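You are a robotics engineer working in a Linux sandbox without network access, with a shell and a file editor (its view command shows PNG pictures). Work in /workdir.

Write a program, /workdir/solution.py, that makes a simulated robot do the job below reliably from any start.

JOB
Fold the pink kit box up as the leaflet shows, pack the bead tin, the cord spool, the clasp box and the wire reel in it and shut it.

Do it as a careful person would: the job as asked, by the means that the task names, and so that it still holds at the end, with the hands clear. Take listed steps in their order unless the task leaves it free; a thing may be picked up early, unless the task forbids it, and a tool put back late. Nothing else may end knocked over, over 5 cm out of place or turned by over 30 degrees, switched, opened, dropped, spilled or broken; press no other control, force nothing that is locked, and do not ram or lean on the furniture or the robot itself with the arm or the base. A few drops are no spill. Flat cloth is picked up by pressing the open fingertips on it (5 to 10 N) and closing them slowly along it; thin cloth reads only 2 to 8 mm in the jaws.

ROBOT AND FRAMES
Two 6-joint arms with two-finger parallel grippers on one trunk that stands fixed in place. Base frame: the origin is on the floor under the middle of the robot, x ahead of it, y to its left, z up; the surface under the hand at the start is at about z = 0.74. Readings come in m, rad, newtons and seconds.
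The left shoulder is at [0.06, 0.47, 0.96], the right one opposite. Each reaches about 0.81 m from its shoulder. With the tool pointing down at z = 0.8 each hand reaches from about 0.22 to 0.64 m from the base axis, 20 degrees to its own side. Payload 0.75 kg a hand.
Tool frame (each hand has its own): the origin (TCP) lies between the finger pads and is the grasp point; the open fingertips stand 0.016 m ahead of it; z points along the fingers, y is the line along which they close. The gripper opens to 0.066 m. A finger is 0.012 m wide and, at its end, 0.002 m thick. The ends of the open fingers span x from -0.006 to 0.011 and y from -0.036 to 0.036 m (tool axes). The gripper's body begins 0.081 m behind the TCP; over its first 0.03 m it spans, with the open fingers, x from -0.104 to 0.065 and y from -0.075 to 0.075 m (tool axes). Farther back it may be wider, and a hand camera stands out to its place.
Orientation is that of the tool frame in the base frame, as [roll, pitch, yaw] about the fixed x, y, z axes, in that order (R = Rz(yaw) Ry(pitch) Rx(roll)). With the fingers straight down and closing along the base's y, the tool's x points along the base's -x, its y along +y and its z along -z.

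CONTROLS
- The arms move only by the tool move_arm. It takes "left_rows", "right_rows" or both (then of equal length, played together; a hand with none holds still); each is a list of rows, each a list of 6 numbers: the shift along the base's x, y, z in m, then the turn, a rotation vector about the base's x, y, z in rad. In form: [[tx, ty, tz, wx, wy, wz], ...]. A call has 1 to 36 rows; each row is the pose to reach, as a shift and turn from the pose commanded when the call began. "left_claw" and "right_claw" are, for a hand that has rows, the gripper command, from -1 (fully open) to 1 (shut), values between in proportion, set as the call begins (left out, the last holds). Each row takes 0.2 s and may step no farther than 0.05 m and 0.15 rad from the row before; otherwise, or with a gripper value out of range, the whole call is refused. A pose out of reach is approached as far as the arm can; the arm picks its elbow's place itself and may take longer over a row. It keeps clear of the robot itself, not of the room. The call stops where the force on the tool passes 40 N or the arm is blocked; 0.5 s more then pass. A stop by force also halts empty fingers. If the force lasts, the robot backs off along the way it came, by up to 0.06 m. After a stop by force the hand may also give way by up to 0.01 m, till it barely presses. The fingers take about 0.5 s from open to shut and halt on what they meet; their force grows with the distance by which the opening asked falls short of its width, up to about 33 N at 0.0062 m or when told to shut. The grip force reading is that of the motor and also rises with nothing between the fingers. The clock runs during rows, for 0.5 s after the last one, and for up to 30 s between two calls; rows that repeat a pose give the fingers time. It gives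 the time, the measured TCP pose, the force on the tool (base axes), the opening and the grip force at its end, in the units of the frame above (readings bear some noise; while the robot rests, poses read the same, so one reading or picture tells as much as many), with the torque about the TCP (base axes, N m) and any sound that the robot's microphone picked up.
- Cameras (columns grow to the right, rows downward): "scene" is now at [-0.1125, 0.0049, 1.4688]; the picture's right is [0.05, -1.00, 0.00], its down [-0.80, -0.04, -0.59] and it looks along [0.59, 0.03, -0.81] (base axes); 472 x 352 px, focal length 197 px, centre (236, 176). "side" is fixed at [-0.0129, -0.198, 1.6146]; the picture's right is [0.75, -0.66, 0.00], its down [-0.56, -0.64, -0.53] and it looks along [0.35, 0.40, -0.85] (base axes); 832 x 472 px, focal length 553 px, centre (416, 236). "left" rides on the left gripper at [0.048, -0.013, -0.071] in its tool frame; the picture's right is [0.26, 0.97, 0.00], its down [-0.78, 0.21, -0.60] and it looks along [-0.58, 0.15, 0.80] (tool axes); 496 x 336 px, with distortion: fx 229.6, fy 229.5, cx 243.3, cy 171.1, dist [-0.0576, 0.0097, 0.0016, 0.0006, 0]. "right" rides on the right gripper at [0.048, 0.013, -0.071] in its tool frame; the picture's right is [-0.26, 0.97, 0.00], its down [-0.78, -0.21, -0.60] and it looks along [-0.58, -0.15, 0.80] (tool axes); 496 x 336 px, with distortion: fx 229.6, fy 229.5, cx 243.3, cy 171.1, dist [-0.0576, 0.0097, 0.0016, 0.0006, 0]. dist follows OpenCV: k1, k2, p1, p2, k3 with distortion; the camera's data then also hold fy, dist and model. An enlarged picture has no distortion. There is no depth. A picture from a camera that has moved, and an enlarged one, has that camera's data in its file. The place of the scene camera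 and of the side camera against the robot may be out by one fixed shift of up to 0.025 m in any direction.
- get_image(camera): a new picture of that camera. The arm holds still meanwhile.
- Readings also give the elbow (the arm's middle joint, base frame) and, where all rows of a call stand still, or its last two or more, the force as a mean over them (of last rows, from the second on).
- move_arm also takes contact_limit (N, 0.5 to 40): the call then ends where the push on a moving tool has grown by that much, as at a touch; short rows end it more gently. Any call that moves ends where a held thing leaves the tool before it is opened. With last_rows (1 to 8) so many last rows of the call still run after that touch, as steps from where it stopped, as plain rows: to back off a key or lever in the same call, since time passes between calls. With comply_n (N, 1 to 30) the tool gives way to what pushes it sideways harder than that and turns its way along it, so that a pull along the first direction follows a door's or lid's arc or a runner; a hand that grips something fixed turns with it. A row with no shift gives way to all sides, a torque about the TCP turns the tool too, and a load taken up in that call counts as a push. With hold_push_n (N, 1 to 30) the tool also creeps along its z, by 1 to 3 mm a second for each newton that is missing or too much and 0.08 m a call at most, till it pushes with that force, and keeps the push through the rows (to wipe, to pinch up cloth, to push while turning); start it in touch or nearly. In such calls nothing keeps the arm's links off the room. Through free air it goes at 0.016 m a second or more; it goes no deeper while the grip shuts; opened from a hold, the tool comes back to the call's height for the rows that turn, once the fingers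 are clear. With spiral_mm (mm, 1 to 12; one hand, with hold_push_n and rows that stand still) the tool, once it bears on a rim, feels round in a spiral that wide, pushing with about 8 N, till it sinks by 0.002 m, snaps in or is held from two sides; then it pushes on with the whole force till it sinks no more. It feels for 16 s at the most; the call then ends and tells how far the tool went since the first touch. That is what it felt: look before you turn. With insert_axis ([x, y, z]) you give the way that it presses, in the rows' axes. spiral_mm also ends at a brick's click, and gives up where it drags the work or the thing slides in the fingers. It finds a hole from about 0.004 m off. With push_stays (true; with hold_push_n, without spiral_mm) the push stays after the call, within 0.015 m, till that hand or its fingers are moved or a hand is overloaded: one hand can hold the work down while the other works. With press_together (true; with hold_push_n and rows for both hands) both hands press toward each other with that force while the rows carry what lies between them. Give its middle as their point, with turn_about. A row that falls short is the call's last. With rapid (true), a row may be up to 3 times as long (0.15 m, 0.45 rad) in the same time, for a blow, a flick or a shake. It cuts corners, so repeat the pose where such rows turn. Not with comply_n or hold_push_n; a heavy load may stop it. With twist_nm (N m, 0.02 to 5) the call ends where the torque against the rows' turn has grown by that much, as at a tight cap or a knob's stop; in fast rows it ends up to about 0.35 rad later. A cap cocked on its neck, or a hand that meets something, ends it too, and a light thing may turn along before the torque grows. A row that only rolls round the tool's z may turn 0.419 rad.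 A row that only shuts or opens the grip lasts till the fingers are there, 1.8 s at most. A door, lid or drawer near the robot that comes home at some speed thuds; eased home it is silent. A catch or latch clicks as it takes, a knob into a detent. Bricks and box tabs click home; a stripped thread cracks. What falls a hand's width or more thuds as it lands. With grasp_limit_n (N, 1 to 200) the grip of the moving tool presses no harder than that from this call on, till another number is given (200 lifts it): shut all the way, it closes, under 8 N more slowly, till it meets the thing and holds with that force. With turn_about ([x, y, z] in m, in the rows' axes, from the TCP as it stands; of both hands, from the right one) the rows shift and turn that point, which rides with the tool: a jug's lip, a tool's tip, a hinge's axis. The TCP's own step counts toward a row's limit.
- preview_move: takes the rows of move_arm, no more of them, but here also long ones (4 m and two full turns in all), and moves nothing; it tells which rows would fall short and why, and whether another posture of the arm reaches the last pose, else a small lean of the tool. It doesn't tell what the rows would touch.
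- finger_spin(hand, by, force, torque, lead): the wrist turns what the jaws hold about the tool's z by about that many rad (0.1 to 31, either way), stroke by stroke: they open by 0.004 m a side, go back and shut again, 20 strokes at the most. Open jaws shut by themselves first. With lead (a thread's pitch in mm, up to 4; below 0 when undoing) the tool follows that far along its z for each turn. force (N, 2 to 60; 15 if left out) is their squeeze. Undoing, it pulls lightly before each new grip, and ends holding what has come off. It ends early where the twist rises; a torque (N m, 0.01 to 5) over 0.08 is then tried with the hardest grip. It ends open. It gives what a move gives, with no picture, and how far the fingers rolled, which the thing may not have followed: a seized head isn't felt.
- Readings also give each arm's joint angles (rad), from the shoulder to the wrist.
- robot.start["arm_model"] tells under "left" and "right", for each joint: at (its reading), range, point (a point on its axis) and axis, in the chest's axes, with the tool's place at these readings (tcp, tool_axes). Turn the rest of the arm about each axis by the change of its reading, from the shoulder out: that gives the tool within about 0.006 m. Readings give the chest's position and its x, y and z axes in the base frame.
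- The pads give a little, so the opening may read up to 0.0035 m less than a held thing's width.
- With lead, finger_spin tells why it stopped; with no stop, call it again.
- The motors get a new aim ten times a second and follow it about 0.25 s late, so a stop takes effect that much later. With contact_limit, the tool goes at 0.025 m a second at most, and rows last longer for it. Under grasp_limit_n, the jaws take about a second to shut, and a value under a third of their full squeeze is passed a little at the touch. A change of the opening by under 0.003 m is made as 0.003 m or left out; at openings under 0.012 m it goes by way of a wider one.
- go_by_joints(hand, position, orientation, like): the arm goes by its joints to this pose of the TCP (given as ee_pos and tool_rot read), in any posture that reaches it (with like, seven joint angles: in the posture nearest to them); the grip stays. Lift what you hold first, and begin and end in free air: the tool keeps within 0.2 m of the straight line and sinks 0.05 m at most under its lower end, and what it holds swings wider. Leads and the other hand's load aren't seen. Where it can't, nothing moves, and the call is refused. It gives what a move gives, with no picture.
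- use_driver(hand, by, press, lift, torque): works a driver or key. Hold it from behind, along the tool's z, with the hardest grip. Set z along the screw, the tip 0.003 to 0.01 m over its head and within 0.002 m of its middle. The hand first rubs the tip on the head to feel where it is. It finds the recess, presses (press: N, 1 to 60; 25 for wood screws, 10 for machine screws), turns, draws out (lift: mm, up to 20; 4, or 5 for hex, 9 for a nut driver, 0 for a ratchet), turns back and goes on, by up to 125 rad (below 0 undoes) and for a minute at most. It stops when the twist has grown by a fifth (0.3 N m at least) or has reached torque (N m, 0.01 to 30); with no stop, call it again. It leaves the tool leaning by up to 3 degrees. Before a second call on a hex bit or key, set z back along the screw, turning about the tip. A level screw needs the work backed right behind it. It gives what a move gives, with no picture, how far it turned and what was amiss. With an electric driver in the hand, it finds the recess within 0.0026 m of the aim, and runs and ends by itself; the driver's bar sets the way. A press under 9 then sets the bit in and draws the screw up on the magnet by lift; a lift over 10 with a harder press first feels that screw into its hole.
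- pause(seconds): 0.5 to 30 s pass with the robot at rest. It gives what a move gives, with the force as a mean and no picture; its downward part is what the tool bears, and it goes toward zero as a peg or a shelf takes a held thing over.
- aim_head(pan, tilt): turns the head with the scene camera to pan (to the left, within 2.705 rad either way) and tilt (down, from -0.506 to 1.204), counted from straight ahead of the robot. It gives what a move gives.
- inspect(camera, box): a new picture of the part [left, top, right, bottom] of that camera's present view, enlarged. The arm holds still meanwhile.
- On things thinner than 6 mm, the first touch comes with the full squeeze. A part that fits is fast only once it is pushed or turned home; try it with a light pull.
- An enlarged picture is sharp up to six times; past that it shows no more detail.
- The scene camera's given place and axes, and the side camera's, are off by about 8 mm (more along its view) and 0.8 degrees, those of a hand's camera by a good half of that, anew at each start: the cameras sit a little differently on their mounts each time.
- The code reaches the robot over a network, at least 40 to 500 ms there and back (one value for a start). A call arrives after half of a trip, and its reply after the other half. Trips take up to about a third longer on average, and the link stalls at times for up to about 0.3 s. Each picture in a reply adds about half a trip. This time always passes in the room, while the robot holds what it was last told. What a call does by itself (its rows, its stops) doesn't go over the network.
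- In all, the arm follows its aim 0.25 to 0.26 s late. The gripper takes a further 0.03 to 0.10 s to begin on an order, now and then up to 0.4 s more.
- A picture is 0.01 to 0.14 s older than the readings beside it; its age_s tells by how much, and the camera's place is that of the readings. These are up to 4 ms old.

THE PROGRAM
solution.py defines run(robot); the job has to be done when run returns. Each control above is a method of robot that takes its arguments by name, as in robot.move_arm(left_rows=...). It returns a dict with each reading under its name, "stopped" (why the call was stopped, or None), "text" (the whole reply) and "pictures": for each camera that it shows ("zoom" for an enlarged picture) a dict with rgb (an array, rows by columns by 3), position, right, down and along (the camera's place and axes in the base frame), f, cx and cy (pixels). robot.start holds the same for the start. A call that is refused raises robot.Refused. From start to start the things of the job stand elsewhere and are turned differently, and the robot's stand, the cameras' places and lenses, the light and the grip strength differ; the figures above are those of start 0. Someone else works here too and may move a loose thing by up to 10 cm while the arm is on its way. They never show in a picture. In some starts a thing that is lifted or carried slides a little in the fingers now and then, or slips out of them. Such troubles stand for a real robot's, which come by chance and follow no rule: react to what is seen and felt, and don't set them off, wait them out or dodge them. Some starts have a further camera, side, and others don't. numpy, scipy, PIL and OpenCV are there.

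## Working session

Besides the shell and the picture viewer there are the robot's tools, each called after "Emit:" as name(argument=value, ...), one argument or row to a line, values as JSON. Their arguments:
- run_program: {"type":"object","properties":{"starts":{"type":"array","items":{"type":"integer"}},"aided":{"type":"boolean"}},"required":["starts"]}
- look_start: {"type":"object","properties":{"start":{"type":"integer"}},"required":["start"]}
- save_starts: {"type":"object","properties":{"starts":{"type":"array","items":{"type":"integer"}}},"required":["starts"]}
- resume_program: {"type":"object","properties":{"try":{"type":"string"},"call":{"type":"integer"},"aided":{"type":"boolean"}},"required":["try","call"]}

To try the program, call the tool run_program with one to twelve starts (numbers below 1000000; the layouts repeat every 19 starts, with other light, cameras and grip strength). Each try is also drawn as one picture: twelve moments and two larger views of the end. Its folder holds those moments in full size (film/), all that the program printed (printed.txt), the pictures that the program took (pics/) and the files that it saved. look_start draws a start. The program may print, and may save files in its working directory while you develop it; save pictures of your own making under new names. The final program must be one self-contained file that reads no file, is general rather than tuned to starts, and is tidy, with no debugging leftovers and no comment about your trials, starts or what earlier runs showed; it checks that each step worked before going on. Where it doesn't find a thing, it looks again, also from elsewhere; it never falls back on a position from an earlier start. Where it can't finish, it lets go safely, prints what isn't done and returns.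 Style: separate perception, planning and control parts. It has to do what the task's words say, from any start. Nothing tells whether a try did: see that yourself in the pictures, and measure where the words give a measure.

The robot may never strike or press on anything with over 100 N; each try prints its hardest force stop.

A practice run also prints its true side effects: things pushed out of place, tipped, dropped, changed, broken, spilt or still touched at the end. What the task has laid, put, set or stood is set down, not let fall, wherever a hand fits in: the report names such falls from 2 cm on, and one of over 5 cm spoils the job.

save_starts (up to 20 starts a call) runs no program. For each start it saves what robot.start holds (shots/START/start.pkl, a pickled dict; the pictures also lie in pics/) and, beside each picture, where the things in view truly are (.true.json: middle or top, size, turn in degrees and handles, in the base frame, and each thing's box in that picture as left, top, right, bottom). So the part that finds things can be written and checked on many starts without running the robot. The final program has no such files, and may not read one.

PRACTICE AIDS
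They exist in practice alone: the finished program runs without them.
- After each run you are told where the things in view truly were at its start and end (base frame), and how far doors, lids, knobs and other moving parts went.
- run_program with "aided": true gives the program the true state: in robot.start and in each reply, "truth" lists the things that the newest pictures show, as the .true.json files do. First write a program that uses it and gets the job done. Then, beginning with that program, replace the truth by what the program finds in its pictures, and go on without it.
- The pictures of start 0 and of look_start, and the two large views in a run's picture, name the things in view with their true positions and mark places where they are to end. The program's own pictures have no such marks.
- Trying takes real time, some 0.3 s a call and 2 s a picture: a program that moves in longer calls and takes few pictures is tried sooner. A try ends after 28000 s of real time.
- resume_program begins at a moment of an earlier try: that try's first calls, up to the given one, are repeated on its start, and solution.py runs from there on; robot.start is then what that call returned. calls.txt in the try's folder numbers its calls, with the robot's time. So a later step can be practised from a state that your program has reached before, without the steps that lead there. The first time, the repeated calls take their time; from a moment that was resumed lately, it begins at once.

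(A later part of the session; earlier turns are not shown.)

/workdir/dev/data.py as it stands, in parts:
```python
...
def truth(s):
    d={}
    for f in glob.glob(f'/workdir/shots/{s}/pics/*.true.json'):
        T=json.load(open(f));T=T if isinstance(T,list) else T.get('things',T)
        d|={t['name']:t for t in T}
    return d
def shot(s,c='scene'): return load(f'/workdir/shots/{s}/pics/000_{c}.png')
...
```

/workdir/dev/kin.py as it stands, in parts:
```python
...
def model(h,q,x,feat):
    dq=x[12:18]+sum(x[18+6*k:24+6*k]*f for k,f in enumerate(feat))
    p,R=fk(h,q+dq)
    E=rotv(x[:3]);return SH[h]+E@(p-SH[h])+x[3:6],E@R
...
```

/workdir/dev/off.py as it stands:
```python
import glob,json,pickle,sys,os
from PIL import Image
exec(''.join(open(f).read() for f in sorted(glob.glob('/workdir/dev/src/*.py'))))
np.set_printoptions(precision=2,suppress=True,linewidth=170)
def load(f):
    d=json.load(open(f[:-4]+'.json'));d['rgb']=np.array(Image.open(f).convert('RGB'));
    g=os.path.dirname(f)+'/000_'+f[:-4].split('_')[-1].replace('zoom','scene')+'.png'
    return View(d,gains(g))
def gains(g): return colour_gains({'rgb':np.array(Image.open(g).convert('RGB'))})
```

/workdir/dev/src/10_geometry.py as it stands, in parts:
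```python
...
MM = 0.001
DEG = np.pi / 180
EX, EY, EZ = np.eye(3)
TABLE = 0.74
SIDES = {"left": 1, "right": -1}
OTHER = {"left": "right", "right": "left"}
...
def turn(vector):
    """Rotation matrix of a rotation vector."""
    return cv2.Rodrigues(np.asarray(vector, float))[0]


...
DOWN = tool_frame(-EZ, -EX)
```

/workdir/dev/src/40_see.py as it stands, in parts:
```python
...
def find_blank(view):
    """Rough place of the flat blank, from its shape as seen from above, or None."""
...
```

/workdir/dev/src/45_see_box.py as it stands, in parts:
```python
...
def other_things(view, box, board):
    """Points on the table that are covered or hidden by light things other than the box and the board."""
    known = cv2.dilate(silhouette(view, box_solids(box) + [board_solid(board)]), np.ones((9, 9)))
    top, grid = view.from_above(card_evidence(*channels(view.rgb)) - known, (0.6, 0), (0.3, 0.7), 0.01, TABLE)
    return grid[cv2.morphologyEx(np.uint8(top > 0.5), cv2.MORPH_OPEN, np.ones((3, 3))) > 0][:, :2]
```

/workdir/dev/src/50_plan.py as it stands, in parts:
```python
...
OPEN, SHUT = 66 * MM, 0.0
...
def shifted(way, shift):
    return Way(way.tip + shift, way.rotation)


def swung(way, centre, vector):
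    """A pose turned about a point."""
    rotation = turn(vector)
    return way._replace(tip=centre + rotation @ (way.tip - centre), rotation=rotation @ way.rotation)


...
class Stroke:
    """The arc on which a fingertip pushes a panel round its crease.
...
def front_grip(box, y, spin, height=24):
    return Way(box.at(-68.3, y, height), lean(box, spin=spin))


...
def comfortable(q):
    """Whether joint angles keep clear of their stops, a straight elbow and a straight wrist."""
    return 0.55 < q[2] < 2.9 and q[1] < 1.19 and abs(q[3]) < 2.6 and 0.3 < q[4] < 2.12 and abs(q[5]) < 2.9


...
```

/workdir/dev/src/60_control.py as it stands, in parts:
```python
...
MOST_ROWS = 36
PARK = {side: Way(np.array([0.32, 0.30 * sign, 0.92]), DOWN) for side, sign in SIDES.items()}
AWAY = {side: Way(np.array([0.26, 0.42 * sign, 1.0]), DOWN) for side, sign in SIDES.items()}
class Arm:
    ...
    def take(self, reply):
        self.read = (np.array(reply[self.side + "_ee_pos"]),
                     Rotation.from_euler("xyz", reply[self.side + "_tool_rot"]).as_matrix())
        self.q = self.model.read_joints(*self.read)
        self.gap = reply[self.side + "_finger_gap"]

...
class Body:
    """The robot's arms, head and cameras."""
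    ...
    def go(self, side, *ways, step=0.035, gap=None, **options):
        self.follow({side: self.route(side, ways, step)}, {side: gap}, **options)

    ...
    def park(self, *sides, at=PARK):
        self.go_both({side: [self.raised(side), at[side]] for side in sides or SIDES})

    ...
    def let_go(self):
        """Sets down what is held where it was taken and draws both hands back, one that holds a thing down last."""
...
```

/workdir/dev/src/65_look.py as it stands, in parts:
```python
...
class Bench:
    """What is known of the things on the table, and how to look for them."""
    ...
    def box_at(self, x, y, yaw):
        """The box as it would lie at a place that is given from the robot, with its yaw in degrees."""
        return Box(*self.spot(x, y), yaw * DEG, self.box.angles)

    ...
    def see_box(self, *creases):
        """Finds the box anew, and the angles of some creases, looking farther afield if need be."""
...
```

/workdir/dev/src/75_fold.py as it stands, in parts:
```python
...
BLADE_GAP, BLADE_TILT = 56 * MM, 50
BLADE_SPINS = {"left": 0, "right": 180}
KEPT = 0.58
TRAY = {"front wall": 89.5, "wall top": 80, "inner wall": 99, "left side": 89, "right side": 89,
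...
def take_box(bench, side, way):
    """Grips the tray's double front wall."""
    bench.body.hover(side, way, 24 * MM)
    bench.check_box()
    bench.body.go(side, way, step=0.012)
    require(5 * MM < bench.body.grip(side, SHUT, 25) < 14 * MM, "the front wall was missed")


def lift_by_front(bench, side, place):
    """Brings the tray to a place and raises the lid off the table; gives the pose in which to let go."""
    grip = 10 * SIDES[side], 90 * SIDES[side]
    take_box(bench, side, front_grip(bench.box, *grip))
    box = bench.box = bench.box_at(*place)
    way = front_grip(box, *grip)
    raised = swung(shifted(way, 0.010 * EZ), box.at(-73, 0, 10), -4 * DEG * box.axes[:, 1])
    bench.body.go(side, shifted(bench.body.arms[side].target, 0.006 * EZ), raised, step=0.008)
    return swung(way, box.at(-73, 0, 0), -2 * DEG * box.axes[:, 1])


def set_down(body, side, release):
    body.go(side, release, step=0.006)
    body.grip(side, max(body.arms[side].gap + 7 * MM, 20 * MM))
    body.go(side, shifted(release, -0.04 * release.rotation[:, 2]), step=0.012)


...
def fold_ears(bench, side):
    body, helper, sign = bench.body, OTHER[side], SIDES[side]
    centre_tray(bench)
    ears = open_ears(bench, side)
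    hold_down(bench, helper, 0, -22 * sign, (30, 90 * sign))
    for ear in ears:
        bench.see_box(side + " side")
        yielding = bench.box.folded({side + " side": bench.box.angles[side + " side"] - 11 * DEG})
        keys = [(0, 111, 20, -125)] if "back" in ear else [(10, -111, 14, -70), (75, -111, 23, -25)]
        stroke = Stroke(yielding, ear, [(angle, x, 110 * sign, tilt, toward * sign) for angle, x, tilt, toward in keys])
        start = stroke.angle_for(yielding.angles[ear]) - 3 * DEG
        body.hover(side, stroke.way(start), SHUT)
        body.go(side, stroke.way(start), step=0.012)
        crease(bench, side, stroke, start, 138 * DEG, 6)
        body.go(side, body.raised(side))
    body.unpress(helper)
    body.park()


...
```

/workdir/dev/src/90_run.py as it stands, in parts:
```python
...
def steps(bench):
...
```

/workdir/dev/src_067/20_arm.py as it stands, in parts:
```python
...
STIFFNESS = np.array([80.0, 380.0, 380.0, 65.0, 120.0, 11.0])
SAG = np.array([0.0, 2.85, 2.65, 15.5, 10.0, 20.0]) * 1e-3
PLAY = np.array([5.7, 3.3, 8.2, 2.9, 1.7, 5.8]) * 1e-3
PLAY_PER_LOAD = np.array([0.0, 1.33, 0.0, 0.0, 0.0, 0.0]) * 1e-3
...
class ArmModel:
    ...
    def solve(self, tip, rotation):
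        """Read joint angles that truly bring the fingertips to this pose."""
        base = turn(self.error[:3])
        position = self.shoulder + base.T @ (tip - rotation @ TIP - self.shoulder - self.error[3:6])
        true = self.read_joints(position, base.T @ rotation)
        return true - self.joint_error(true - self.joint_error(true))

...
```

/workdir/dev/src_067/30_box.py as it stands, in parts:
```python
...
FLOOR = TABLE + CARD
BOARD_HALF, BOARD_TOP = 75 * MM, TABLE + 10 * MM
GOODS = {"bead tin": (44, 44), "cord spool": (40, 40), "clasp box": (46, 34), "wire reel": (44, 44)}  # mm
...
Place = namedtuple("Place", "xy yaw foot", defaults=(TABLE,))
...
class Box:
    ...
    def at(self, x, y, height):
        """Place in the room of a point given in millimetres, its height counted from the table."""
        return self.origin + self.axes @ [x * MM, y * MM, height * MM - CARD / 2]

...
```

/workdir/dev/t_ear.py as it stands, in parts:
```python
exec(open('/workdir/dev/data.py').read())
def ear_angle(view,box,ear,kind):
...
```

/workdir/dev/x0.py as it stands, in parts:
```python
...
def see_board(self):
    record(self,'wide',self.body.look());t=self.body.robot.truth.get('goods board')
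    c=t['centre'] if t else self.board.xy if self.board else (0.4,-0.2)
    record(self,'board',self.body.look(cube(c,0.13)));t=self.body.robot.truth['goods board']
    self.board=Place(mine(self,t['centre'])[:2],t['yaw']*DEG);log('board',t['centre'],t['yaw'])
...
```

```bash
cd /workdir; cp dev/x0.py dev/x0_067.py; cp dev/x.py dev/x_067.py
cat > dev/clear.py <<'EOF'
from scipy.spatial import ConvexHull
def _piece(secs):
    v=np.array([[x,y,-b] for b,x0,x1,y0,y1 in secs for x in(x0,x1) for y in(y0,y1)],float)*MM
    pts=np.vstack([a+(c-a)*np.linspace(0,1,7)[:,None] for a,c in itertools.combinations(v,2)])
    return ConvexHull(v).equations,np.unique(pts.round(4),axis=0)
_HP={};DECK=[0];STAND=[]
def hand_pieces(gap,side):
    k=(round(gap/MM),side)
    if k not in _HP:
        g=k[0]/2;c=-13*SIDES[side];P={}
        for s in(1,-1): P['finger%d'%s]=_piece([(0,-5.5,5.5,s*g,s*(g+1.8)),(54,-25,17,s*(g+5.7),s*(g+26.5)),(93,-28,20,s*(g+5),s*(g+26.5))])
        P['rail']=_piece([(93,-25,19,-75,75),(120,-25,19,-75,75)]);P['body']=_piece([(120,-32,28,-45,45),(240,-32,28,-35,35)])
        P['d405']=_piece([(105,-116,-53,-25,25),(170,-116,-30,-25,25)]);P['cube']=_piece([(80,37,62,c-13,c+13),(100,37,62,c-13,c+13)])
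        _HP[k]=P
    return _HP[k]
def stand_hull(t,shift=(0,0)):
    a,b=sorted(t['size'][:2]);yaw=(t['yaw']+(0 if t['size'][0]<t['size'][1] else 90))*DEG
    v=np.array([[x*a/2,y*b/2,0] for x in(-1,1) for y in(-1,1)]+[[x*0.01,y*b/2,t['size'][2]] for x in(-1,1) for y in(-1,1)])
    return ConvexHull(v@turn(EZ*yaw).T+[*(np.array(t['centre'][:2])+shift),TABLE]).equations
def clearances(ways,gaps):
    out=[];W={s:{n:ways[s].tip+p[1]@ways[s].rotation.T for n,p in hand_pieces(gaps[s],s).items()} for s in SIDES}
    for s in SIDES:
        for n,p in W[s].items():
            out.append((np.maximum(p[:,0]-0.17-DECK[0],p[:,2]-0.83).min()-0.02,s+' '+n+' deck-20'))
            if not n.startswith('finger'): out.append((p[:,2].min()-TABLE,s+' '+n+' table'))
            for eq in STAND: out.append(((p@eq[:,:3].T+eq[:,3]).max(1).min()-0.02,s+' '+n+' stand-20'))
        if np.linalg.norm(ways['left'].tip-ways['right'].tip)<0.3:
            o=OTHER[s]
            for m,p in W[o].items():
                l=(p-ways[s].tip)@ways[s].rotation
                for n,(eq,_) in hand_pieces(gaps[s],s).items(): out.append(((l@eq[:,:3].T+eq[:,3]).max(1).min(),f'{s} {n} {o} {m}'))
    return min(out)
_follow=Body.follow
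def where():
    import sys
    f=sys._getframe(2);o=[]
    while f and len(o)<4:
        if f.f_code.co_name not in('go','go_both','follow','attempt','carry_out','<module>','main','<lambda>'): o.append(f.f_code.co_name)
        f=f.f_back
    return '<'.join(o)
def follow(self,paths,gaps=None,**o):
    g={s:(gaps or {}).get(s) if (gaps or {}).get(s) is not None else a.gap for s,a in self.arms.items()}
    n=max(map(len,paths.values()));worst=(1,'')
    for k in sorted(set(list(range(0,n,3))+[n-1])):
        w={s:paths[s][min(k,len(paths[s])-1)] if s in paths else a.pose for s,a in self.arms.items()}
        worst=min(worst,clearances(w,g))
    if worst[0]<0.002: log('   !! clearance',round(worst[0]/MM),worst[1],'call',self.robot.n+1,where())
    for s,p in paths.items():
        bad=[q for q in(self.arms[s].model.solve(*w[:2]) for w in p) if not comfortable(q)]
        if bad: log('   !! uneasy',s,np.round(bad[len(bad)//2],2).tolist(),len(bad),'of',len(p),'call',self.robot.n+1,where())
    _follow(self,paths,gaps,**o)
Body.follow=follow
EOF
cat > dev/dry.py <<'EOF'
exec(open('/workdir/dev/data.py').read())
log=print
exec(open('/workdir/dev/clear.py').read())
SAG*=0;PLAY*=0;PLAY_PER_LOAD*=0;STIFFNESS*=1000
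class Fake:
    class Refused(Exception): pass
    def __init__(s,k):
        s.start=pickle.load(open(f'/workdir/shots/{k}/start.pkl','rb'));s.n=0;s.t=0
        s.p={h:(np.array(s.start[h+'_ee_pos']),DOWN) for h in SIDES};s.g={h:OPEN for h in SIDES}
    def reply(s):
        s.n+=1;r={'text':'click click','stopped':None}
        for h in SIDES: r|={h+'_ee_pos':s.p[h][0],h+'_tool_rot':Rotation.from_matrix(s.p[h][1]).as_euler('xyz'),h+'_finger_gap':max(s.g[h],0.008)}
        return r
    def move_arm(s,**k):
        for h in SIDES:
            if h+'_rows' in k:
                R=np.array([[0]*6]+k[h+'_rows']);assert len(R)<=37
                assert np.linalg.norm(np.diff(R[:,:3],axis=0),axis=1).max()<0.05
                s.p[h]=(s.p[h][0]+R[-1,:3],turn(R[-1,3:])@s.p[h][1]);n=len(R)
            if h+'_claw' in k: assert h+'_rows' in k;s.g[h]=(1-k[h+'_claw'])/2*OPEN
        s.t+=0.2*n+0.6;return s.reply()
    def go_by_joints(s,hand,position,orientation,like): s.p[hand]=(np.array(position),DOWN);return s.reply()
    def pause(s,seconds): s.t+=seconds;return s.reply()
def require(c,t): pass
def dry(k,off):
    T=truth(k);r=Fake(k);body=Body(r);bench=Bench(body);body.scene=v=shot(k)
    STAND[:]=[stand_hull(t) for n,t in T.items() if 'stand' in n]
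    bench.box=find_blank(v);bench.board=Place(np.array(T['goods board']['centre'][:2]),T['goods board']['yaw']*DEG)
    bench.others=other_things(v,bench.box,bench.board)
    Bench.spot=lambda s,x,y:np.array([x,y])+off
    for n in 'see_blank see_box see_ears see_board see_good_below'.split(): setattr(Bench,n,lambda s,*a:None)
    def see_goods(s):
        if not s.goods: s.goods={n:Place(np.array(T[n]['centre'][:2])-T['goods board']['centre'][:2]+s.board.xy,T[n]['yaw']*DEG,BOARD_TOP) for n in GOODS}
    Bench.see_goods=see_goods
    Body.survey=lambda s,side:v;Body.mount=lambda s,side:None
    for st in steps(bench)[1:]:
        st.act();ok=st.check() if st.check else True
        if not ok: print('  check fails',st.what)
    body.let_go()
    print('start',k,off,'calls',r.n,'t',round(r.t))
card_rim=lambda v:None;calibrate_arm=lambda *a:9
_put=put
def put(bench,name,width,slot):
    _put(bench,name,width,slot);bench.goods[name]=Place(bench.box.at(*slot,0)[:2],0,FLOOR)
for a in sys.argv[1:]:
    k,*o=map(int,a.split(','));dry(k,np.array(o or [0,0])*MM)
EOF
time python3 dev/dry.py 0 2>&1 | tail -40
```

```text
   !! clearance -1 right finger1 left body call 2 calibrate<dry
   !! clearance 1 left cube deck-20 call 50 line_up<lift_by_ear<get_under<fold_side
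   !! clearance 0 left cube deck-20 call 51 line_up<lift_by_ear<get_under<fold_side
   !! clearance 0 left cube deck-20 call 52 lift_by_ear<get_under<fold_side<dry
   !! clearance 0 left cube deck-20 call 53 grip<lift_by_ear<get_under<fold_side
   !! clearance 0 left cube deck-20 call 54 lift_by_ear<get_under<fold_side<dry
   !! clearance 0 left cube deck-20 call 58 set_down<get_under<fold_side<dry
   !! clearance 0 left cube deck-20 call 59 grip<set_down<get_under<fold_side
   !! clearance 0 left cube deck-20 call 60 set_down<get_under<fold_side<dry
   !! clearance -7 right cube deck-20 call 137 get_under<raise_wall<raise_front<dry
   !! clearance -11 right cube deck-20 call 138 get_under<raise_wall<raise_front<dry
   !! clearance -11 right cube deck-20 call 139 set_down<get_under<raise_wall<raise_front
   !! clearance -11 right cube deck-20 call 140 grip<set_down<get_under<raise_wall
   !! clearance -11 right cube deck-20 call 141 set_down<get_under<raise_wall<raise_front
   !! clearance -11 right cube deck-20 call 142 hover<hold_down<get_under<raise_wall
   !! clearance -11 right cube deck-20 call 143 hover<hold_down<get_under<raise_wall
   !! clearance -11 right cube deck-20 call 144 press<hold_down<get_under<raise_wall
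   !! clearance -11 right cube deck-20 call 145 press<hold_down<get_under<raise_wall
   !! clearance -11 right cube deck-20 call 146 press<hold_down<get_under<raise_wall
   !! clearance -11 right cube deck-20 call 147 press<hold_down<get_under<raise_wall
   !! clearance -14 right cube deck-20 call 148 raise_wall<raise_front<dry
   !! uneasy left [-0.65, 0.84, 1.41, -1.31, 0.51, -2.98] 7 of 13 call 213 crease<fold_on_lid<fold_wing<dry
   !! uneasy left [-0.65, 0.85, 1.38, -1.3, 0.51, -2.99] 7 of 10 call 215 crease<fold_on_lid<fold_wing<dry
   !! uneasy left [-1.24, 1.26, 0.2, 0.0, 1.69, 0.07] 1 of 12 call 221 hover<take_box<lift_by_front<get_under
   !! uneasy left [-1.24, 1.27, 0.28, 0.0, 1.6, 0.07] 5 of 5 call 222 take_box<lift_by_front<get_under<fold_on_lid
   !! uneasy left [-1.24, 1.27, 0.34, 0.0, 1.53, 0.07] 5 of 5 call 223 grip<take_box<lift_by_front<get_under
   !! uneasy left [-1.24, 1.16, 0.54, 0.0, 1.44, 0.09] 2 of 15 call 224 lift_by_front<get_under<fold_on_lid<fold_wing
start 0 [0. 0.] calls 363 t 898
real	0m9.365s
user	0m8.602s
sys	0m0.199s
```

```bash
cd /workdir; grep -n "def raise_front" -A8 dev/src_067/*.py | cut -d: -f2- | cut -c1-200; python3 - <<'EOF'
import pickle,json,glob
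s=pickle.load(open('/workdir/shots/0/start.pkl','rb'))
print(s['arm_model']['left']['range'])
exec(open('/workdir/dev/data.py').read())
for k in (18,4,12,14,1): print(k,[{a:t[a] for a in('name','centre','size','yaw')} for n,t in truth(k).items() if 'stand' in n or 'leaflet' in n])
EOF
python3 dev/dry.py 18 4 2>&1 | grep -v "cube deck" | tail -40; grep -h -i "refus\|deck\|robot itself" runs/06[67]*/out.txt | cut -c1-220 | sort | uniq -c | sort -rn | head -12
```

```text
121:def raise_front(bench):
dev/src_067/75_fold.py-122-    """Folds the front wall up, with the inner wall still in line with it."""
dev/src_067/75_fold.py-123-    body = bench.body
dev/src_067/75_fold.py-124-

dev/src_067/75_fold.py-126-        return Stroke(bench.box, "front wall", [(angle, -156, -66, BLADE_TILT, toward, toward + 90)
dev/src_067/75_fold.py-127-                                                for angle, toward in ((0, 115), (23, 92))], BLADE_GAP)
dev/src_067/75_fold.py-128-    release = lift_by_side(bench, "left", -42, 28 * MM)
dev/src_067/75_fold.py-129-    bench.note("lifted", 0)
[[-3.05433, 3.05433], [-1.81514, 1.22173], [0.0, 0.0], [0.03491, 3.10669], [-3.05433, 3.05433], [-1.8326, 2.19911], [-3.05433, 3.05433]]
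18 []
4 []
12 []
14 []
1 []
Traceback (most recent call last):
  File "/workdir/dev/dry.py", line 46, in <module>
    k,*o=map(int,a.split(','));dry(k,np.array(o or [0,0])*MM)
                               ~~~^^^^^^^^^^^^^^^^^^^^^^^^^^^
  File "/workdir/dev/dry.py", line 28, in dry
    bench.box=find_blank(v);bench.board=Place(np.array(T['goods board']['centre'][:2]),T['goods board']['yaw']*DEG)
                                                       ~^^^^^^^^^^^^^^^
KeyError: 'goods board'
      1    !! clearance 7 right cube deck call 231
      1    !! clearance 6 right finger1 deck call 248
      1    !! clearance 6 left finger-1 deck call 375
      1    !! clearance 6 left cube deck call 208
      1    !! clearance 5 right finger1 deck call 346
      1    !! clearance 5 right cube deck call 236
      1    !! clearance 5 left cube deck call 205
      1    !! clearance 5 left cube deck call 125
      1    !! clearance 5 left cube deck call 123
      1    !! clearance 4 right cube deck call 232
      1    !! clearance 4 left finger-1 deck call 317
      1    !! clearance 3 right cube deck call 254
```

```bash
cd /workdir; python3 - <<'EOF'
exec(open('/workdir/dev/data.py').read())
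for k in (18,113,4,0): print(k,[n for n in truth(k) if 'pink kit box ' not in n])
for k in (18,113,132,4,12,14,1): print(k,[{a:t.get(a) for a in('name','centre','size','yaw')} for n,t in truth(k).items() if 'size' in t and max(t['size'])>0.3 and 'box' not in n])
EOF
```

```text
18 ['pink kit box', 'bead tin', 'cord spool', 'clasp box', 'wire reel']
113 ['pink kit box', 'bead tin', 'cord spool', 'clasp box', 'wire reel', 'goods board']
4 ['pink kit box', 'bead tin', 'cord spool', 'clasp box', 'wire reel', 'goods board']
0 ['pink kit box', 'bead tin', 'cord spool', 'clasp box', 'wire reel', 'goods board']
18 []
113 []
132 []
4 []
12 []
14 []
1 []
```

```bash
cd /workdir; python3 - <<'EOF'
import re
s=open('dev/clear.py').read()
a=s.index('def stand_hull');b=s.index('def clearances')
s=s[:a]+'''STANDS={18:(.51,.21,-13),4:(.66,.13,4),12:(.41,.32,0),1:(.49,.28,8),14:(.45,.29,3),17:(.48,.36,-20)}
def stand_hull(x,y,yaw):
    v=np.array([[a,b,0] for a in(0,.193) for b in(0,.42)]+[[a,b,.265] for a in(.085,.108) for b in(0,.42)])
    return ConvexHull(v@turn(EZ*yaw*DEG).T+[x,y,TABLE]).equations
'''+s[b:]
open('dev/clear.py','w').write(s)
s=open('dev/dry.py').read()
s=s.replace("STAND[:]=[stand_hull(t) for n,t in T.items() if 'stand' in n]","STAND[:]=[stand_hull(*STANDS[k%19])] if k%19 in STANDS else []\n    T.setdefault('goods board',{'centre':np.mean([T[n]['centre'] for n in GOODS],0),'yaw':0})")
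open('dev/dry.py','w').write(s)
EOF
python3 dev/dry.py 18 4 12 14 1 2>&1 | grep -v "cube deck" | tail -60
```

```text
   !! clearance -34 left d405 stand-20 call 100 hover<fold_ears<dry
   !! clearance -22 left d405 stand-20 call 101 fold_ears<dry
   !! clearance -18 left d405 stand-20 call 102 crease<fold_ears<dry
   !! uneasy left [-0.65, 0.84, 1.41, -1.31, 0.51, -2.98] 7 of 13 call 214 crease<fold_on_lid<fold_wing<dry
   !! uneasy left [-0.65, 0.85, 1.38, -1.3, 0.51, -2.99] 7 of 10 call 216 crease<fold_on_lid<fold_wing<dry
   !! uneasy left [-1.24, 1.26, 0.2, -0.0, 1.69, 0.07] 1 of 12 call 222 hover<take_box<lift_by_front<get_under
   !! uneasy left [-1.24, 1.27, 0.27, -0.0, 1.6, 0.07] 5 of 5 call 223 take_box<lift_by_front<get_under<fold_on_lid
   !! uneasy left [-1.24, 1.27, 0.33, -0.0, 1.54, 0.07] 5 of 5 call 224 grip<take_box<lift_by_front<get_under
   !! uneasy left [-1.24, 1.16, 0.54, 0.0, 1.44, 0.09] 2 of 15 call 225 lift_by_front<get_under<fold_on_lid<fold_wing
start 18 [0. 0.] calls 360 t 889
   !! uneasy left [-1.09, 0.7, 0.48, -0.03, 1.98, -1.14] 1 of 39 call 1 calibrate<dry
   !! uneasy left [-0.65, 0.84, 1.4, -1.31, 0.51, -2.98] 7 of 13 call 222 crease<fold_on_lid<fold_wing<dry
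   !! uneasy left [-0.65, 0.85, 1.38, -1.3, 0.51, -3.0] 7 of 10 call 224 crease<fold_on_lid<fold_wing<dry
   !! uneasy left [-1.24, 1.26, 0.2, 0.0, 1.69, 0.07] 1 of 12 call 230 hover<take_box<lift_by_front<get_under
   !! uneasy left [-1.24, 1.28, 0.25, 0.0, 1.61, 0.07] 5 of 5 call 231 take_box<lift_by_front<get_under<fold_on_lid
   !! uneasy left [-1.24, 1.28, 0.32, 0.0, 1.54, 0.07] 5 of 5 call 232 grip<take_box<lift_by_front<get_under
   !! uneasy left [-1.24, 1.16, 0.54, 0.0, 1.44, 0.09] 2 of 15 call 233 lift_by_front<get_under<fold_on_lid<fold_wing
start 4 [0. 0.] calls 376 t 917
   !! uneasy right [0.81, 1.04, 0.5, -0.14, 1.59, -1.16] 4 of 13 call 44 calibrate<dry
   !! clearance -11 left d405 stand-20 call 201 hover<get_under<fold_on_lid<fold_wing
   !! uneasy left [-0.65, 0.84, 1.41, -1.31, 0.51, -2.98] 7 of 13 call 214 crease<fold_on_lid<fold_wing<dry
   !! uneasy left [-0.65, 0.85, 1.38, -1.3, 0.51, -2.99] 7 of 10 call 216 crease<fold_on_lid<fold_wing<dry
   !! clearance -8 left d405 stand-20 call 220 park<fold_on_lid<fold_wing<dry
   !! uneasy left [-1.24, 1.26, 0.2, -0.0, 1.69, 0.07] 1 of 12 call 222 hover<take_box<lift_by_front<get_under
   !! uneasy left [-1.24, 1.27, 0.27, -0.0, 1.6, 0.07] 5 of 5 call 223 take_box<lift_by_front<get_under<fold_on_lid
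   !! uneasy left [-1.24, 1.27, 0.34, -0.0, 1.53, 0.07] 5 of 5 call 224 grip<take_box<lift_by_front<get_under
   !! uneasy left [-1.24, 1.16, 0.54, 0.0, 1.44, 0.09] 2 of 15 call 225 lift_by_front<get_under<fold_on_lid<fold_wing
start 12 [0. 0.] calls 360 t 888
   !! uneasy left [-1.09, 0.74, 0.54, -0.07, 1.87, -1.18] 2 of 38 call 1 calibrate<dry
   !! clearance 0 left rail stand-20 call 210 hover<get_under<fold_on_lid<fold_wing
   !! uneasy left [-0.65, 0.84, 1.41, -1.31, 0.51, -2.98] 7 of 13 call 223 crease<fold_on_lid<fold_wing<dry
   !! uneasy left [-0.65, 0.85, 1.38, -1.3, 0.51, -2.99] 7 of 10 call 225 crease<fold_on_lid<fold_wing<dry
   !! uneasy left [-1.24, 1.26, 0.2, -0.0, 1.69, 0.07] 1 of 12 call 231 hover<take_box<lift_by_front<get_under
   !! uneasy left [-1.24, 1.27, 0.26, -0.0, 1.6, 0.07] 5 of 5 call 232 take_box<lift_by_front<get_under<fold_on_lid
   !! uneasy left [-1.24, 1.27, 0.33, -0.0, 1.54, 0.07] 5 of 5 call 233 grip<take_box<lift_by_front<get_under
   !! uneasy left [-1.24, 1.16, 0.54, 0.0, 1.44, 0.09] 2 of 15 call 234 lift_by_front<get_under<fold_on_lid<fold_wing
start 14 [0. 0.] calls 377 t 928
   !! clearance -5 right d405 deck-20 call 15 press<slide_board<push_board_aside<dry
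   !! clearance -5 right d405 deck-20 call 16 press<slide_board<push_board_aside<dry
   !! clearance -5 right d405 deck-20 call 17 press<slide_board<push_board_aside<dry
   !! clearance -5 right d405 deck-20 call 18 slide_board<push_board_aside<dry
   !! clearance 0 right d405 deck-20 call 19 slide_board<push_board_aside<dry
   !! uneasy left [-0.65, 0.84, 1.41, -1.31, 0.51, -2.98] 7 of 13 call 221 crease<fold_on_lid<fold_wing<dry
   !! uneasy left [-0.65, 0.85, 1.38, -1.3, 0.51, -2.99] 7 of 10 call 223 crease<fold_on_lid<fold_wing<dry
   !! uneasy left [-1.24, 1.26, 0.2, -0.0, 1.69, 0.07] 1 of 12 call 229 hover<take_box<lift_by_front<get_under
   !! uneasy left [-1.24, 1.27, 0.27, -0.0, 1.6, 0.07] 5 of 5 call 230 take_box<lift_by_front<get_under<fold_on_lid
   !! uneasy left [-1.24, 1.27, 0.34, -0.0, 1.53, 0.07] 5 of 5 call 231 grip<take_box<lift_by_front<get_under
   !! uneasy left [-1.24, 1.16, 0.54, 0.0, 1.44, 0.09] 2 of 15 call 232 lift_by_front<get_under<fold_on_lid<fold_wing
start 1 [0. 0.] calls 375 t 916
```

```bash
cd /workdir; python3 - <<'EOF'
s=open('dev/src/75_fold.py').read()
s=s.replace('''        keys = [(0, 111, 20, -125)] if "back" in ear else [(10, -111, 14, -70), (75, -111, 23, -25)]
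        stroke = Stroke(yielding, ear, [(angle, x, 110 * sign, tilt, toward * sign) for angle, x, tilt, toward in keys])
''','''        keys = ([(0, 111, 20, -125, BLADE_SPINS[side])] if "back" in ear
                else [(10, -111, 14, -70, 180), (75, -111, 23, -25, 180)])
        stroke = Stroke(yielding, ear, [(angle, x, 110 * sign, tilt, toward * sign, spin)
                                        for angle, x, tilt, toward, spin in keys])
''')
open('dev/src/75_fold.py','w').write(s)
s=open('dev/dry.py').read()
s=s.replace("for a in sys.argv[1:]:","exec(os.environ.get('X',''))\nfor a in sys.argv[1:]:")
open('dev/dry.py','w').write(s)
EOF
for p in "0.32,-0.07,8" "0.315,-0.05,0" "0.315,-0.03,0" "0.315,-0.03,-8"; do echo "== $p"; X="WING_PLACES['left']=($p)" python3 dev/dry.py 18 4 12 2>&1 | grep -v "cube deck\|calibrate" | cut -c1-110; done
```

```text
== 0.32,-0.07,8
   !! clearance -3 left cube stand-20 call 100 hover<fold_ears<dry
   !! clearance -8 left body stand-20 call 101 fold_ears<dry
   !! clearance -10 left rail stand-20 call 102 crease<fold_ears<dry
   !! clearance 2 left cube stand-20 call 201 hover<get_under<fold_on_lid<fold_wing
   !! clearance -1 left rail stand-20 call 202 get_under<fold_on_lid<fold_wing<dry
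   !! clearance -3 left rail stand-20 call 203 get_under<fold_on_lid<fold_wing<dry
   !! uneasy left [-0.61, 0.88, 1.31, -1.19, 0.65, -3.0] 9 of 13 call 213 crease<fold_on_lid<fold_wing<dry
   !! uneasy left [-0.62, 0.89, 1.29, -1.19, 0.65, -3.01] 9 of 10 call 215 crease<fold_on_lid<fold_wing<dry
   !! clearance 1 left rail stand-20 call 216 fold_on_lid<fold_wing<dry
   !! uneasy left [-0.52, 0.7, 1.53, -1.22, 0.7, -2.9] 1 of 2 call 217 fold_on_lid<fold_wing<dry
   !! uneasy left [-0.52, 0.7, 1.53, -1.22, 0.7, -2.9] 1 of 33 call 219 park<fold_on_lid<fold_wing<dry
start 18 [0. 0.] calls 358 t 894
   !! uneasy left [-0.61, 0.88, 1.31, -1.19, 0.65, -3.0] 9 of 13 call 221 crease<fold_on_lid<fold_wing<dry
   !! uneasy left [-0.61, 0.89, 1.29, -1.19, 0.65, -3.01] 9 of 10 call 223 crease<fold_on_lid<fold_wing<dry
   !! uneasy left [-0.52, 0.7, 1.53, -1.22, 0.7, -2.9] 1 of 2 call 225 fold_on_lid<fold_wing<dry
   !! uneasy left [-0.52, 0.7, 1.53, -1.22, 0.7, -2.9] 1 of 33 call 227 park<fold_on_lid<fold_wing<dry
start 4 [0. 0.] calls 374 t 922
   !! clearance -15 left d405 stand-20 call 201 hover<get_under<fold_on_lid<fold_wing
   !! uneasy left [-0.61, 0.88, 1.31, -1.19, 0.65, -3.0] 9 of 13 call 213 crease<fold_on_lid<fold_wing<dry
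   !! uneasy left [-0.61, 0.89, 1.29, -1.19, 0.65, -3.01] 9 of 10 call 215 crease<fold_on_lid<fold_wing<dry
   !! uneasy left [-0.52, 0.7, 1.53, -1.22, 0.7, -2.9] 1 of 2 call 217 fold_on_lid<fold_wing<dry
   !! clearance -12 left d405 stand-20 call 219 park<fold_on_lid<fold_wing<dry
   !! uneasy left [-0.52, 0.7, 1.53, -1.22, 0.7, -2.9] 1 of 33 call 219 park<fold_on_lid<fold_wing<dry
start 12 [0. 0.] calls 358 t 892
== 0.315,-0.05,0
   !! clearance -3 left cube stand-20 call 100 hover<fold_ears<dry
   !! clearance -8 left body stand-20 call 101 fold_ears<dry
   !! clearance -10 left rail stand-20 call 102 crease<fold_ears<dry
   !! clearance -17 left rail stand-20 call 201 hover<get_under<fold_on_lid<fold_wing
   !! clearance -21 left rail stand-20 call 202 get_under<fold_on_lid<fold_wing<dry
   !! clearance -23 left rail stand-20 call 203 get_under<fold_on_lid<fold_wing<dry
   !! clearance -15 left body stand-20 call 204 set_down<get_under<fold_on_lid<fold_wing
   !! clearance -15 left body stand-20 call 205 grip<set_down<get_under<fold_on_lid
   !! clearance -15 left body stand-20 call 206 set_down<get_under<fold_on_lid<fold_wing
   !! clearance -15 left body stand-20 call 207 hover<hold_down<get_under<fold_on_lid
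   !! clearance -15 left body stand-20 call 208 hover<hold_down<get_under<fold_on_lid
   !! clearance -15 left body stand-20 call 209 press<hold_down<get_under<fold_on_lid
   !! clearance -15 left body stand-20 call 210 press<hold_down<get_under<fold_on_lid
   !! clearance -15 left body stand-20 call 211 press<hold_down<get_under<fold_on_lid
   !! clearance -15 left body stand-20 call 212 press<hold_down<get_under<fold_on_lid
   !! clearance -14 left body stand-20 call 213 crease<fold_on_lid<fold_wing<dry
   !! uneasy left [-0.58, 0.95, 1.16, -1.09, 0.81, -3.02] 12 of 13 call 213 crease<fold_on_lid<fold_wing<dry
   !! clearance -9 left body stand-20 call 215 crease<fold_on_lid<fold_wing<dry
   !! uneasy left [-0.59, 0.96, 1.14, -1.08, 0.81, -3.03] 10 of 10 call 215 crease<fold_on_lid<fold_wing<dry
   !! clearance -18 left rail stand-20 call 216 fold_on_lid<fold_wing<dry
   !! uneasy left [-0.53, 0.91, 1.26, -1.13, 0.82, -2.91] 1 of 3 call 216 fold_on_lid<fold_wing<dry
   !! clearance -15 left rail stand-20 call 217 fold_on_lid<fold_wing<dry
   !! uneasy left [-0.49, 0.79, 1.34, -1.09, 0.87, -2.95] 1 of 2 call 217 fold_on_lid<fold_wing<dry
   !! clearance -11 left rail stand-20 call 218 unpress<fold_on_lid<fold_wing<dry
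   !! clearance -13 left rail stand-20 call 219 park<fold_on_lid<fold_wing<dry
   !! uneasy left [-0.49, 0.79, 1.34, -1.09, 0.87, -2.95] 1 of 32 call 219 park<fold_on_lid<fold_wing<dry
start 18 [0. 0.] calls 358 t 892
   !! uneasy left [-0.58, 0.95, 1.16, -1.09, 0.81, -3.02] 12 of 13 call 221 crease<fold_on_lid<fold_wing<dry
   !! uneasy left [-0.58, 0.96, 1.14, -1.08, 0.81, -3.03] 10 of 10 call 223 crease<fold_on_lid<fold_wing<dry
   !! uneasy left [-0.53, 0.92, 1.26, -1.13, 0.82, -2.91] 1 of 3 call 224 fold_on_lid<fold_wing<dry
   !! uneasy left [-0.49, 0.79, 1.34, -1.09, 0.87, -2.95] 1 of 2 call 225 fold_on_lid<fold_wing<dry
   !! uneasy left [-0.49, 0.79, 1.34, -1.09, 0.87, -2.95] 1 of 32 call 227 park<fold_on_lid<fold_wing<dry
start 4 [0. 0.] calls 374 t 920
   !! clearance -20 left d405 stand-20 call 201 hover<get_under<fold_on_lid<fold_wing
   !! uneasy left [-0.58, 0.95, 1.16, -1.09, 0.81, -3.02] 12 of 13 call 213 crease<fold_on_lid<fold_wing<dry
   !! uneasy left [-0.58, 0.96, 1.14, -1.08, 0.81, -3.03] 10 of 10 call 215 crease<fold_on_lid<fold_wing<dry
   !! uneasy left [-0.53, 0.91, 1.26, -1.13, 0.82, -2.91] 1 of 3 call 216 fold_on_lid<fold_wing<dry
   !! uneasy left [-0.49, 0.79, 1.34, -1.09, 0.87, -2.95] 1 of 2 call 217 fold_on_lid<fold_wing<dry
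   !! clearance -17 left d405 stand-20 call 219 park<fold_on_lid<fold_wing<dry
   !! uneasy left [-0.49, 0.79, 1.34, -1.09, 0.87, -2.95] 1 of 32 call 219 park<fold_on_lid<fold_wing<dry
start 12 [0. 0.] calls 358 t 891
== 0.315,-0.03,0
   !! clearance -3 left cube stand-20 call 100 hover<fold_ears<dry
   !! clearance -8 left body stand-20 call 101 fold_ears<dry
   !! clearance -10 left rail stand-20 call 102 crease<fold_ears<dry
   !! clearance -16 left rail stand-20 call 201 hover<get_under<fold_on_lid<fold_wing
   !! clearance -25 left rail stand-20 call 202 get_under<fold_on_lid<fold_wing<dry
   !! clearance -27 left rail stand-20 call 203 get_under<fold_on_lid<fold_wing<dry
   !! clearance -18 left body stand-20 call 204 set_down<get_under<fold_on_lid<fold_wing
   !! clearance -18 left body stand-20 call 205 grip<set_down<get_under<fold_on_lid
   !! clearance -18 left body stand-20 call 206 set_down<get_under<fold_on_lid<fold_wing
   !! clearance -18 left body stand-20 call 207 hover<hold_down<get_under<fold_on_lid
   !! clearance -18 left body stand-20 call 208 hover<hold_down<get_under<fold_on_lid
   !! clearance -18 left body stand-20 call 209 press<hold_down<get_under<fold_on_lid
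   !! clearance -18 left body stand-20 call 210 press<hold_down<get_under<fold_on_lid
   !! clearance -18 left body stand-20 call 211 press<hold_down<get_under<fold_on_lid
   !! clearance -18 left body stand-20 call 212 press<hold_down<get_under<fold_on_lid
   !! clearance -17 left body stand-20 call 213 crease<fold_on_lid<fold_wing<dry
   !! uneasy left [-0.56, 0.94, 1.2, -1.1, 0.81, -2.98] 8 of 13 call 213 crease<fold_on_lid<fold_wing<dry
   !! clearance -15 left body stand-20 call 215 crease<fold_on_lid<fold_wing<dry
   !! uneasy left [-0.56, 0.93, 1.2, -1.1, 0.81, -2.98] 9 of 10 call 215 crease<fold_on_lid<fold_wing<dry
   !! clearance -23 left rail stand-20 call 216 fold_on_lid<fold_wing<dry
   !! clearance -18 left rail stand-20 call 217 fold_on_lid<fold_wing<dry
   !! clearance -13 left rail stand-20 call 218 unpress<fold_on_lid<fold_wing<dry
   !! clearance -13 left rail stand-20 call 219 park<fold_on_lid<fold_wing<dry
start 18 [0. 0.] calls 358 t 891
   !! uneasy left [-0.56, 0.94, 1.19, -1.1, 0.81, -2.98] 8 of 13 call 221 crease<fold_on_lid<fold_wing<dry
   !! uneasy left [-0.56, 0.94, 1.2, -1.1, 0.81, -2.98] 9 of 10 call 223 crease<fold_on_lid<fold_wing<dry
start 4 [0. 0.] calls 374 t 919
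   !! clearance -23 left body stand-20 call 201 hover<get_under<fold_on_lid<fold_wing
   !! uneasy left [-0.56, 0.94, 1.2, -1.1, 0.81, -2.98] 8 of 13 call 213 crease<fold_on_lid<fold_wing<dry
   !! uneasy left [-0.56, 0.93, 1.2, -1.1, 0.81, -2.98] 9 of 10 call 215 crease<fold_on_lid<fold_wing<dry
   !! clearance -19 left d405 stand-20 call 219 park<fold_on_lid<fold_wing<dry
start 12 [0. 0.] calls 358 t 890
== 0.315,-0.03,-8
   !! clearance -3 left cube stand-20 call 100 hover<fold_ears<dry
   !! clearance -8 left body stand-20 call 101 fold_ears<dry
   !! clearance -10 left rail stand-20 call 102 crease<fold_ears<dry
   !! clearance -32 left rail stand-20 call 201 hover<get_under<fold_on_lid<fold_wing
   !! uneasy left [-0.47, 0.94, 1.1, -1.0, 1.04, -2.95] 1 of 31 call 201 hover<get_under<fold_on_lid<fold_wing
   !! clearance -42 left body stand-20 call 202 get_under<fold_on_lid<fold_wing<dry
   !! uneasy left [-0.47, 0.97, 1.1, -1.02, 1.02, -2.92] 1 of 2 call 202 get_under<fold_on_lid<fold_wing<dry
   !! clearance -44 left body stand-20 call 203 get_under<fold_on_lid<fold_wing<dry
   !! uneasy left [-0.51, 1.06, 1.02, -1.03, 0.98, -2.93] 4 of 7 call 203 get_under<fold_on_lid<fold_wing<dry
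   !! clearance -37 left body stand-20 call 204 set_down<get_under<fold_on_lid<fold_wing
   !! clearance -37 left body stand-20 call 205 grip<set_down<get_under<fold_on_lid
   !! clearance -37 left body stand-20 call 206 set_down<get_under<fold_on_lid<fold_wing
   !! clearance -37 left body stand-20 call 207 hover<hold_down<get_under<fold_on_lid
   !! clearance -37 left body stand-20 call 208 hover<hold_down<get_under<fold_on_lid
   !! clearance -37 left body stand-20 call 209 press<hold_down<get_under<fold_on_lid
   !! clearance -37 left body stand-20 call 210 press<hold_down<get_under<fold_on_lid
   !! clearance -37 left body stand-20 call 211 press<hold_down<get_under<fold_on_lid
   !! clearance -37 left body stand-20 call 212 press<hold_down<get_under<fold_on_lid
   !! clearance -36 left body stand-20 call 213 crease<fold_on_lid<fold_wing<dry
   !! uneasy left [-0.55, 1.05, 0.94, -0.99, 0.99, -3.05] 13 of 13 call 213 crease<fold_on_lid<fold_wing<dry
   !! clearance -31 left body stand-20 call 215 crease<fold_on_lid<fold_wing<dry
   !! uneasy left [-0.57, 1.07, 0.9, -0.98, 0.99, -3.08] 10 of 10 call 215 crease<fold_on_lid<fold_wing<dry
   !! clearance -38 left body stand-20 call 216 fold_on_lid<fold_wing<dry
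   !! uneasy left [-0.5, 1.02, 1.05, -1.02, 1.0, -2.95] 3 of 3 call 216 fold_on_lid<fold_wing<dry
   !! clearance -34 left body stand-20 call 217 fold_on_lid<fold_wing<dry
   !! uneasy left [-0.48, 0.92, 1.09, -0.99, 1.05, -2.99] 2 of 2 call 217 fold_on_lid<fold_wing<dry
   !! clearance -27 left body stand-20 call 218 unpress<fold_on_lid<fold_wing<dry
   !! clearance -27 left body stand-20 call 219 park<fold_on_lid<fold_wing<dry
   !! uneasy left [-0.47, 0.88, 1.13, -0.96, 1.05, -2.9] 2 of 32 call 219 park<fold_on_lid<fold_wing<dry
start 18 [0. 0.] calls 358 t 891
   !! uneasy left [-0.47, 0.94, 1.1, -1.0, 1.04, -2.95] 1 of 31 call 209 hover<get_under<fold_on_lid<fold_wing
   !! uneasy left [-0.47, 0.97, 1.1, -1.02, 1.02, -2.92] 1 of 2 call 210 get_under<fold_on_lid<fold_wing<dry
   !! uneasy left [-0.51, 1.06, 1.02, -1.03, 0.98, -2.93] 4 of 7 call 211 get_under<fold_on_lid<fold_wing<dry
   !! uneasy left [-0.55, 1.06, 0.94, -0.99, 0.99, -3.05] 13 of 13 call 221 crease<fold_on_lid<fold_wing<dry
   !! uneasy left [-0.57, 1.08, 0.9, -0.98, 0.99, -3.08] 10 of 10 call 223 crease<fold_on_lid<fold_wing<dry
   !! uneasy left [-0.5, 1.02, 1.04, -1.02, 1.0, -2.95] 3 of 3 call 224 fold_on_lid<fold_wing<dry
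   !! uneasy left [-0.48, 0.92, 1.08, -0.99, 1.05, -2.99] 2 of 2 call 225 fold_on_lid<fold_wing<dry
   !! uneasy left [-0.47, 0.88, 1.13, -0.96, 1.05, -2.9] 2 of 32 call 227 park<fold_on_lid<fold_wing<dry
start 4 [0. 0.] calls 374 t 919
   !! clearance -28 left d405 stand-20 call 201 hover<get_under<fold_on_lid<fold_wing
   !! uneasy left [-0.46, 0.94, 1.1, -1.0, 1.04, -2.95] 1 of 31 call 201 hover<get_under<fold_on_lid<fold_wing
   !! uneasy left [-0.46, 0.97, 1.1, -1.02, 1.02, -2.92] 1 of 2 call 202 get_under<fold_on_lid<fold_wing<dry
   !! uneasy left [-0.51, 1.06, 1.02, -1.03, 0.98, -2.93] 4 of 7 call 203 get_under<fold_on_lid<fold_wing<dry
   !! uneasy left [-0.55, 1.05, 0.94, -0.99, 0.99, -3.05] 13 of 13 call 213 crease<fold_on_lid<fold_wing<dry
   !! uneasy left [-0.57, 1.07, 0.9, -0.98, 0.99, -3.08] 10 of 10 call 215 crease<fold_on_lid<fold_wing<dry
   !! uneasy left [-0.5, 1.02, 1.05, -1.02, 1.0, -2.95] 3 of 3 call 216 fold_on_lid<fold_wing<dry
   !! uneasy left [-0.48, 0.92, 1.09, -0.99, 1.05, -2.99] 2 of 2 call 217 fold_on_lid<fold_wing<dry
   !! clearance -24 left d405 stand-20 call 219 park<fold_on_lid<fold_wing<dry
   !! uneasy left [-0.47, 0.88, 1.13, -0.96, 1.05, -2.9] 2 of 32 call 219 park<fold_on_lid<fold_wing<dry
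start 12 [0. 0.] calls 358 t 890
```

```bash
cd /workdir; python3 - <<'EOF'
s=open('dev/src/75_fold.py').read()
s=s.replace('''def lift_by_front(bench, side, place):
    """Brings the tray to a place and raises the lid off the table; gives the pose in which to let go."""
    grip = 10 * SIDES[side], 90 * SIDES[side]
    take_box(bench, side, front_grip(bench.box, *grip))
    box = bench.box = bench.box_at(*place)
    way = front_grip(box, *grip)
    raised = swung(shifted(way, 0.010 * EZ), box.at(-73, 0, 10), -4 * DEG * box.axes[:, 1])
    bench.body.go(side, shifted(bench.body.arms[side].target, 0.006 * EZ), raised, step=0.008)
    return swung(way, box.at(-73, 0, 0), -2 * DEG * box.axes[:, 1])
''','''def carry_by_front(bench, side, place):
    take_box(bench, side, front_grip(bench.box, *LIFTING_GRIPS[side]))
    box = bench.box = bench.box_at(*place)
    way = front_grip(box, *LIFTING_GRIPS[side])
    raised = swung(shifted(way, 0.010 * EZ), box.at(-73, 0, 10), -4 * DEG * box.axes[:, 1])
    bench.body.go(side, shifted(bench.body.arms[side].target, 0.006 * EZ), raised, step=0.008)
    return swung(way, box.at(-73, 0, 0), -2 * DEG * box.axes[:, 1])


def lift_by_front(bench, side, place):
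    """Brings the tray to a place and raises the lid off the table; gives the pose in which to let go.

    Where the hand does not reach the tray, the other one brings it there first.
    """
    body, other = bench.body, OTHER[side]
    if not comfortable(body.arms[side].model.solve(*front_grip(bench.box, *LIFTING_GRIPS[side], 75)[:2])):
        set_down(body, other, carry_by_front(bench, other, place))
        body.park(other)
        bench.see_box()
    return carry_by_front(bench, side, place)
''')
s=s.replace('BLADE_SPINS = {"left": 0, "right": 180}\n','BLADE_SPINS = {"left": -8, "right": 180}\nLIFTING_GRIPS = {side: (10 * sign, 90 * sign) for side, sign in SIDES.items()}\n')
open('dev/src/75_fold.py','w').write(s)
s=open('dev/src/60_control.py').read()
s=s.replace("[0.32, 0.30 * sign, 0.92]","[0.28, 0.28 * sign, 0.94]")
open('dev/src/60_control.py','w').write(s)
EOF
python3 dev/dry.py 18,8,8 12,8,8 14,-10,-10 2>&1 | grep -v "cube deck\|calibrate" | cut -c1-110 | tail -32
```

```text
   !! clearance -5 left body stand-20 call 100 hover<fold_ears<dry
   !! clearance -20 left body stand-20 call 101 fold_ears<dry
   !! clearance -23 left rail stand-20 call 102 crease<fold_ears<dry
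   !! clearance -1 left cube stand-20 call 202 hover<get_under<fold_on_lid<fold_wing
   !! clearance 0 left cube stand-20 call 204 get_under<fold_on_lid<fold_wing<dry
   !! clearance 0 left cube stand-20 call 205 get_under<fold_on_lid<fold_wing<dry
start 18 [0.01 0.01] calls 368 t 915
   !! clearance -4 left body stand-20 call 202 hover<get_under<fold_on_lid<fold_wing
   !! clearance 1 left body stand-20 call 221 park<fold_on_lid<fold_wing<dry
start 12 [0.01 0.01] calls 368 t 917
   !! clearance -6 right finger1 deck-20 call 171 roll_front<dry
   !! clearance 1 right finger1 deck-20 call 172 roll_front<dry
start 14 [-0.01 -0.01] calls 385 t 960
```

```bash
cd /workdir; cp dev/src/75_fold.py /tmp/f.py; for k in "20, -90" "14, -90" "14, -70"; do echo "== $k"; sed "s/(0, 111, 20, -125,/(0, 111, $k,/" /tmp/f.py > dev/src/75_fold.py; python3 dev/dry.py 18,8,8 2>&1 | grep "fold_ears" | cut -c1-110; done; cp /tmp/f.py dev/src/75_fold.py
```

```text
== 20, -90
   !! clearance -3 left cube stand-20 call 100 hover<fold_ears<dry
   !! uneasy left [-0.57, 0.7, 1.33, -0.36, 0.95, 2.9] 1 of 32 call 100 hover<fold_ears<dry
   !! clearance -3 left rail stand-20 call 101 fold_ears<dry
   !! uneasy left [-0.57, 0.76, 1.34, -0.38, 0.88, 2.94] 5 of 5 call 101 fold_ears<dry
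   !! clearance -12 left rail stand-20 call 102 crease<fold_ears<dry
   !! uneasy left [-0.58, 0.83, 1.29, -0.38, 0.87, 2.93] 3 of 18 call 102 crease<fold_ears<dry
   !! clearance 1 left rail stand-20 call 104 crease<fold_ears<dry
== 14, -90
   !! clearance 0 left rail stand-20 call 101 fold_ears<dry
   !! clearance -10 left rail stand-20 call 102 crease<fold_ears<dry
== 14, -70
   !! clearance -3 left rail stand-20 call 102 crease<fold_ears<dry
```

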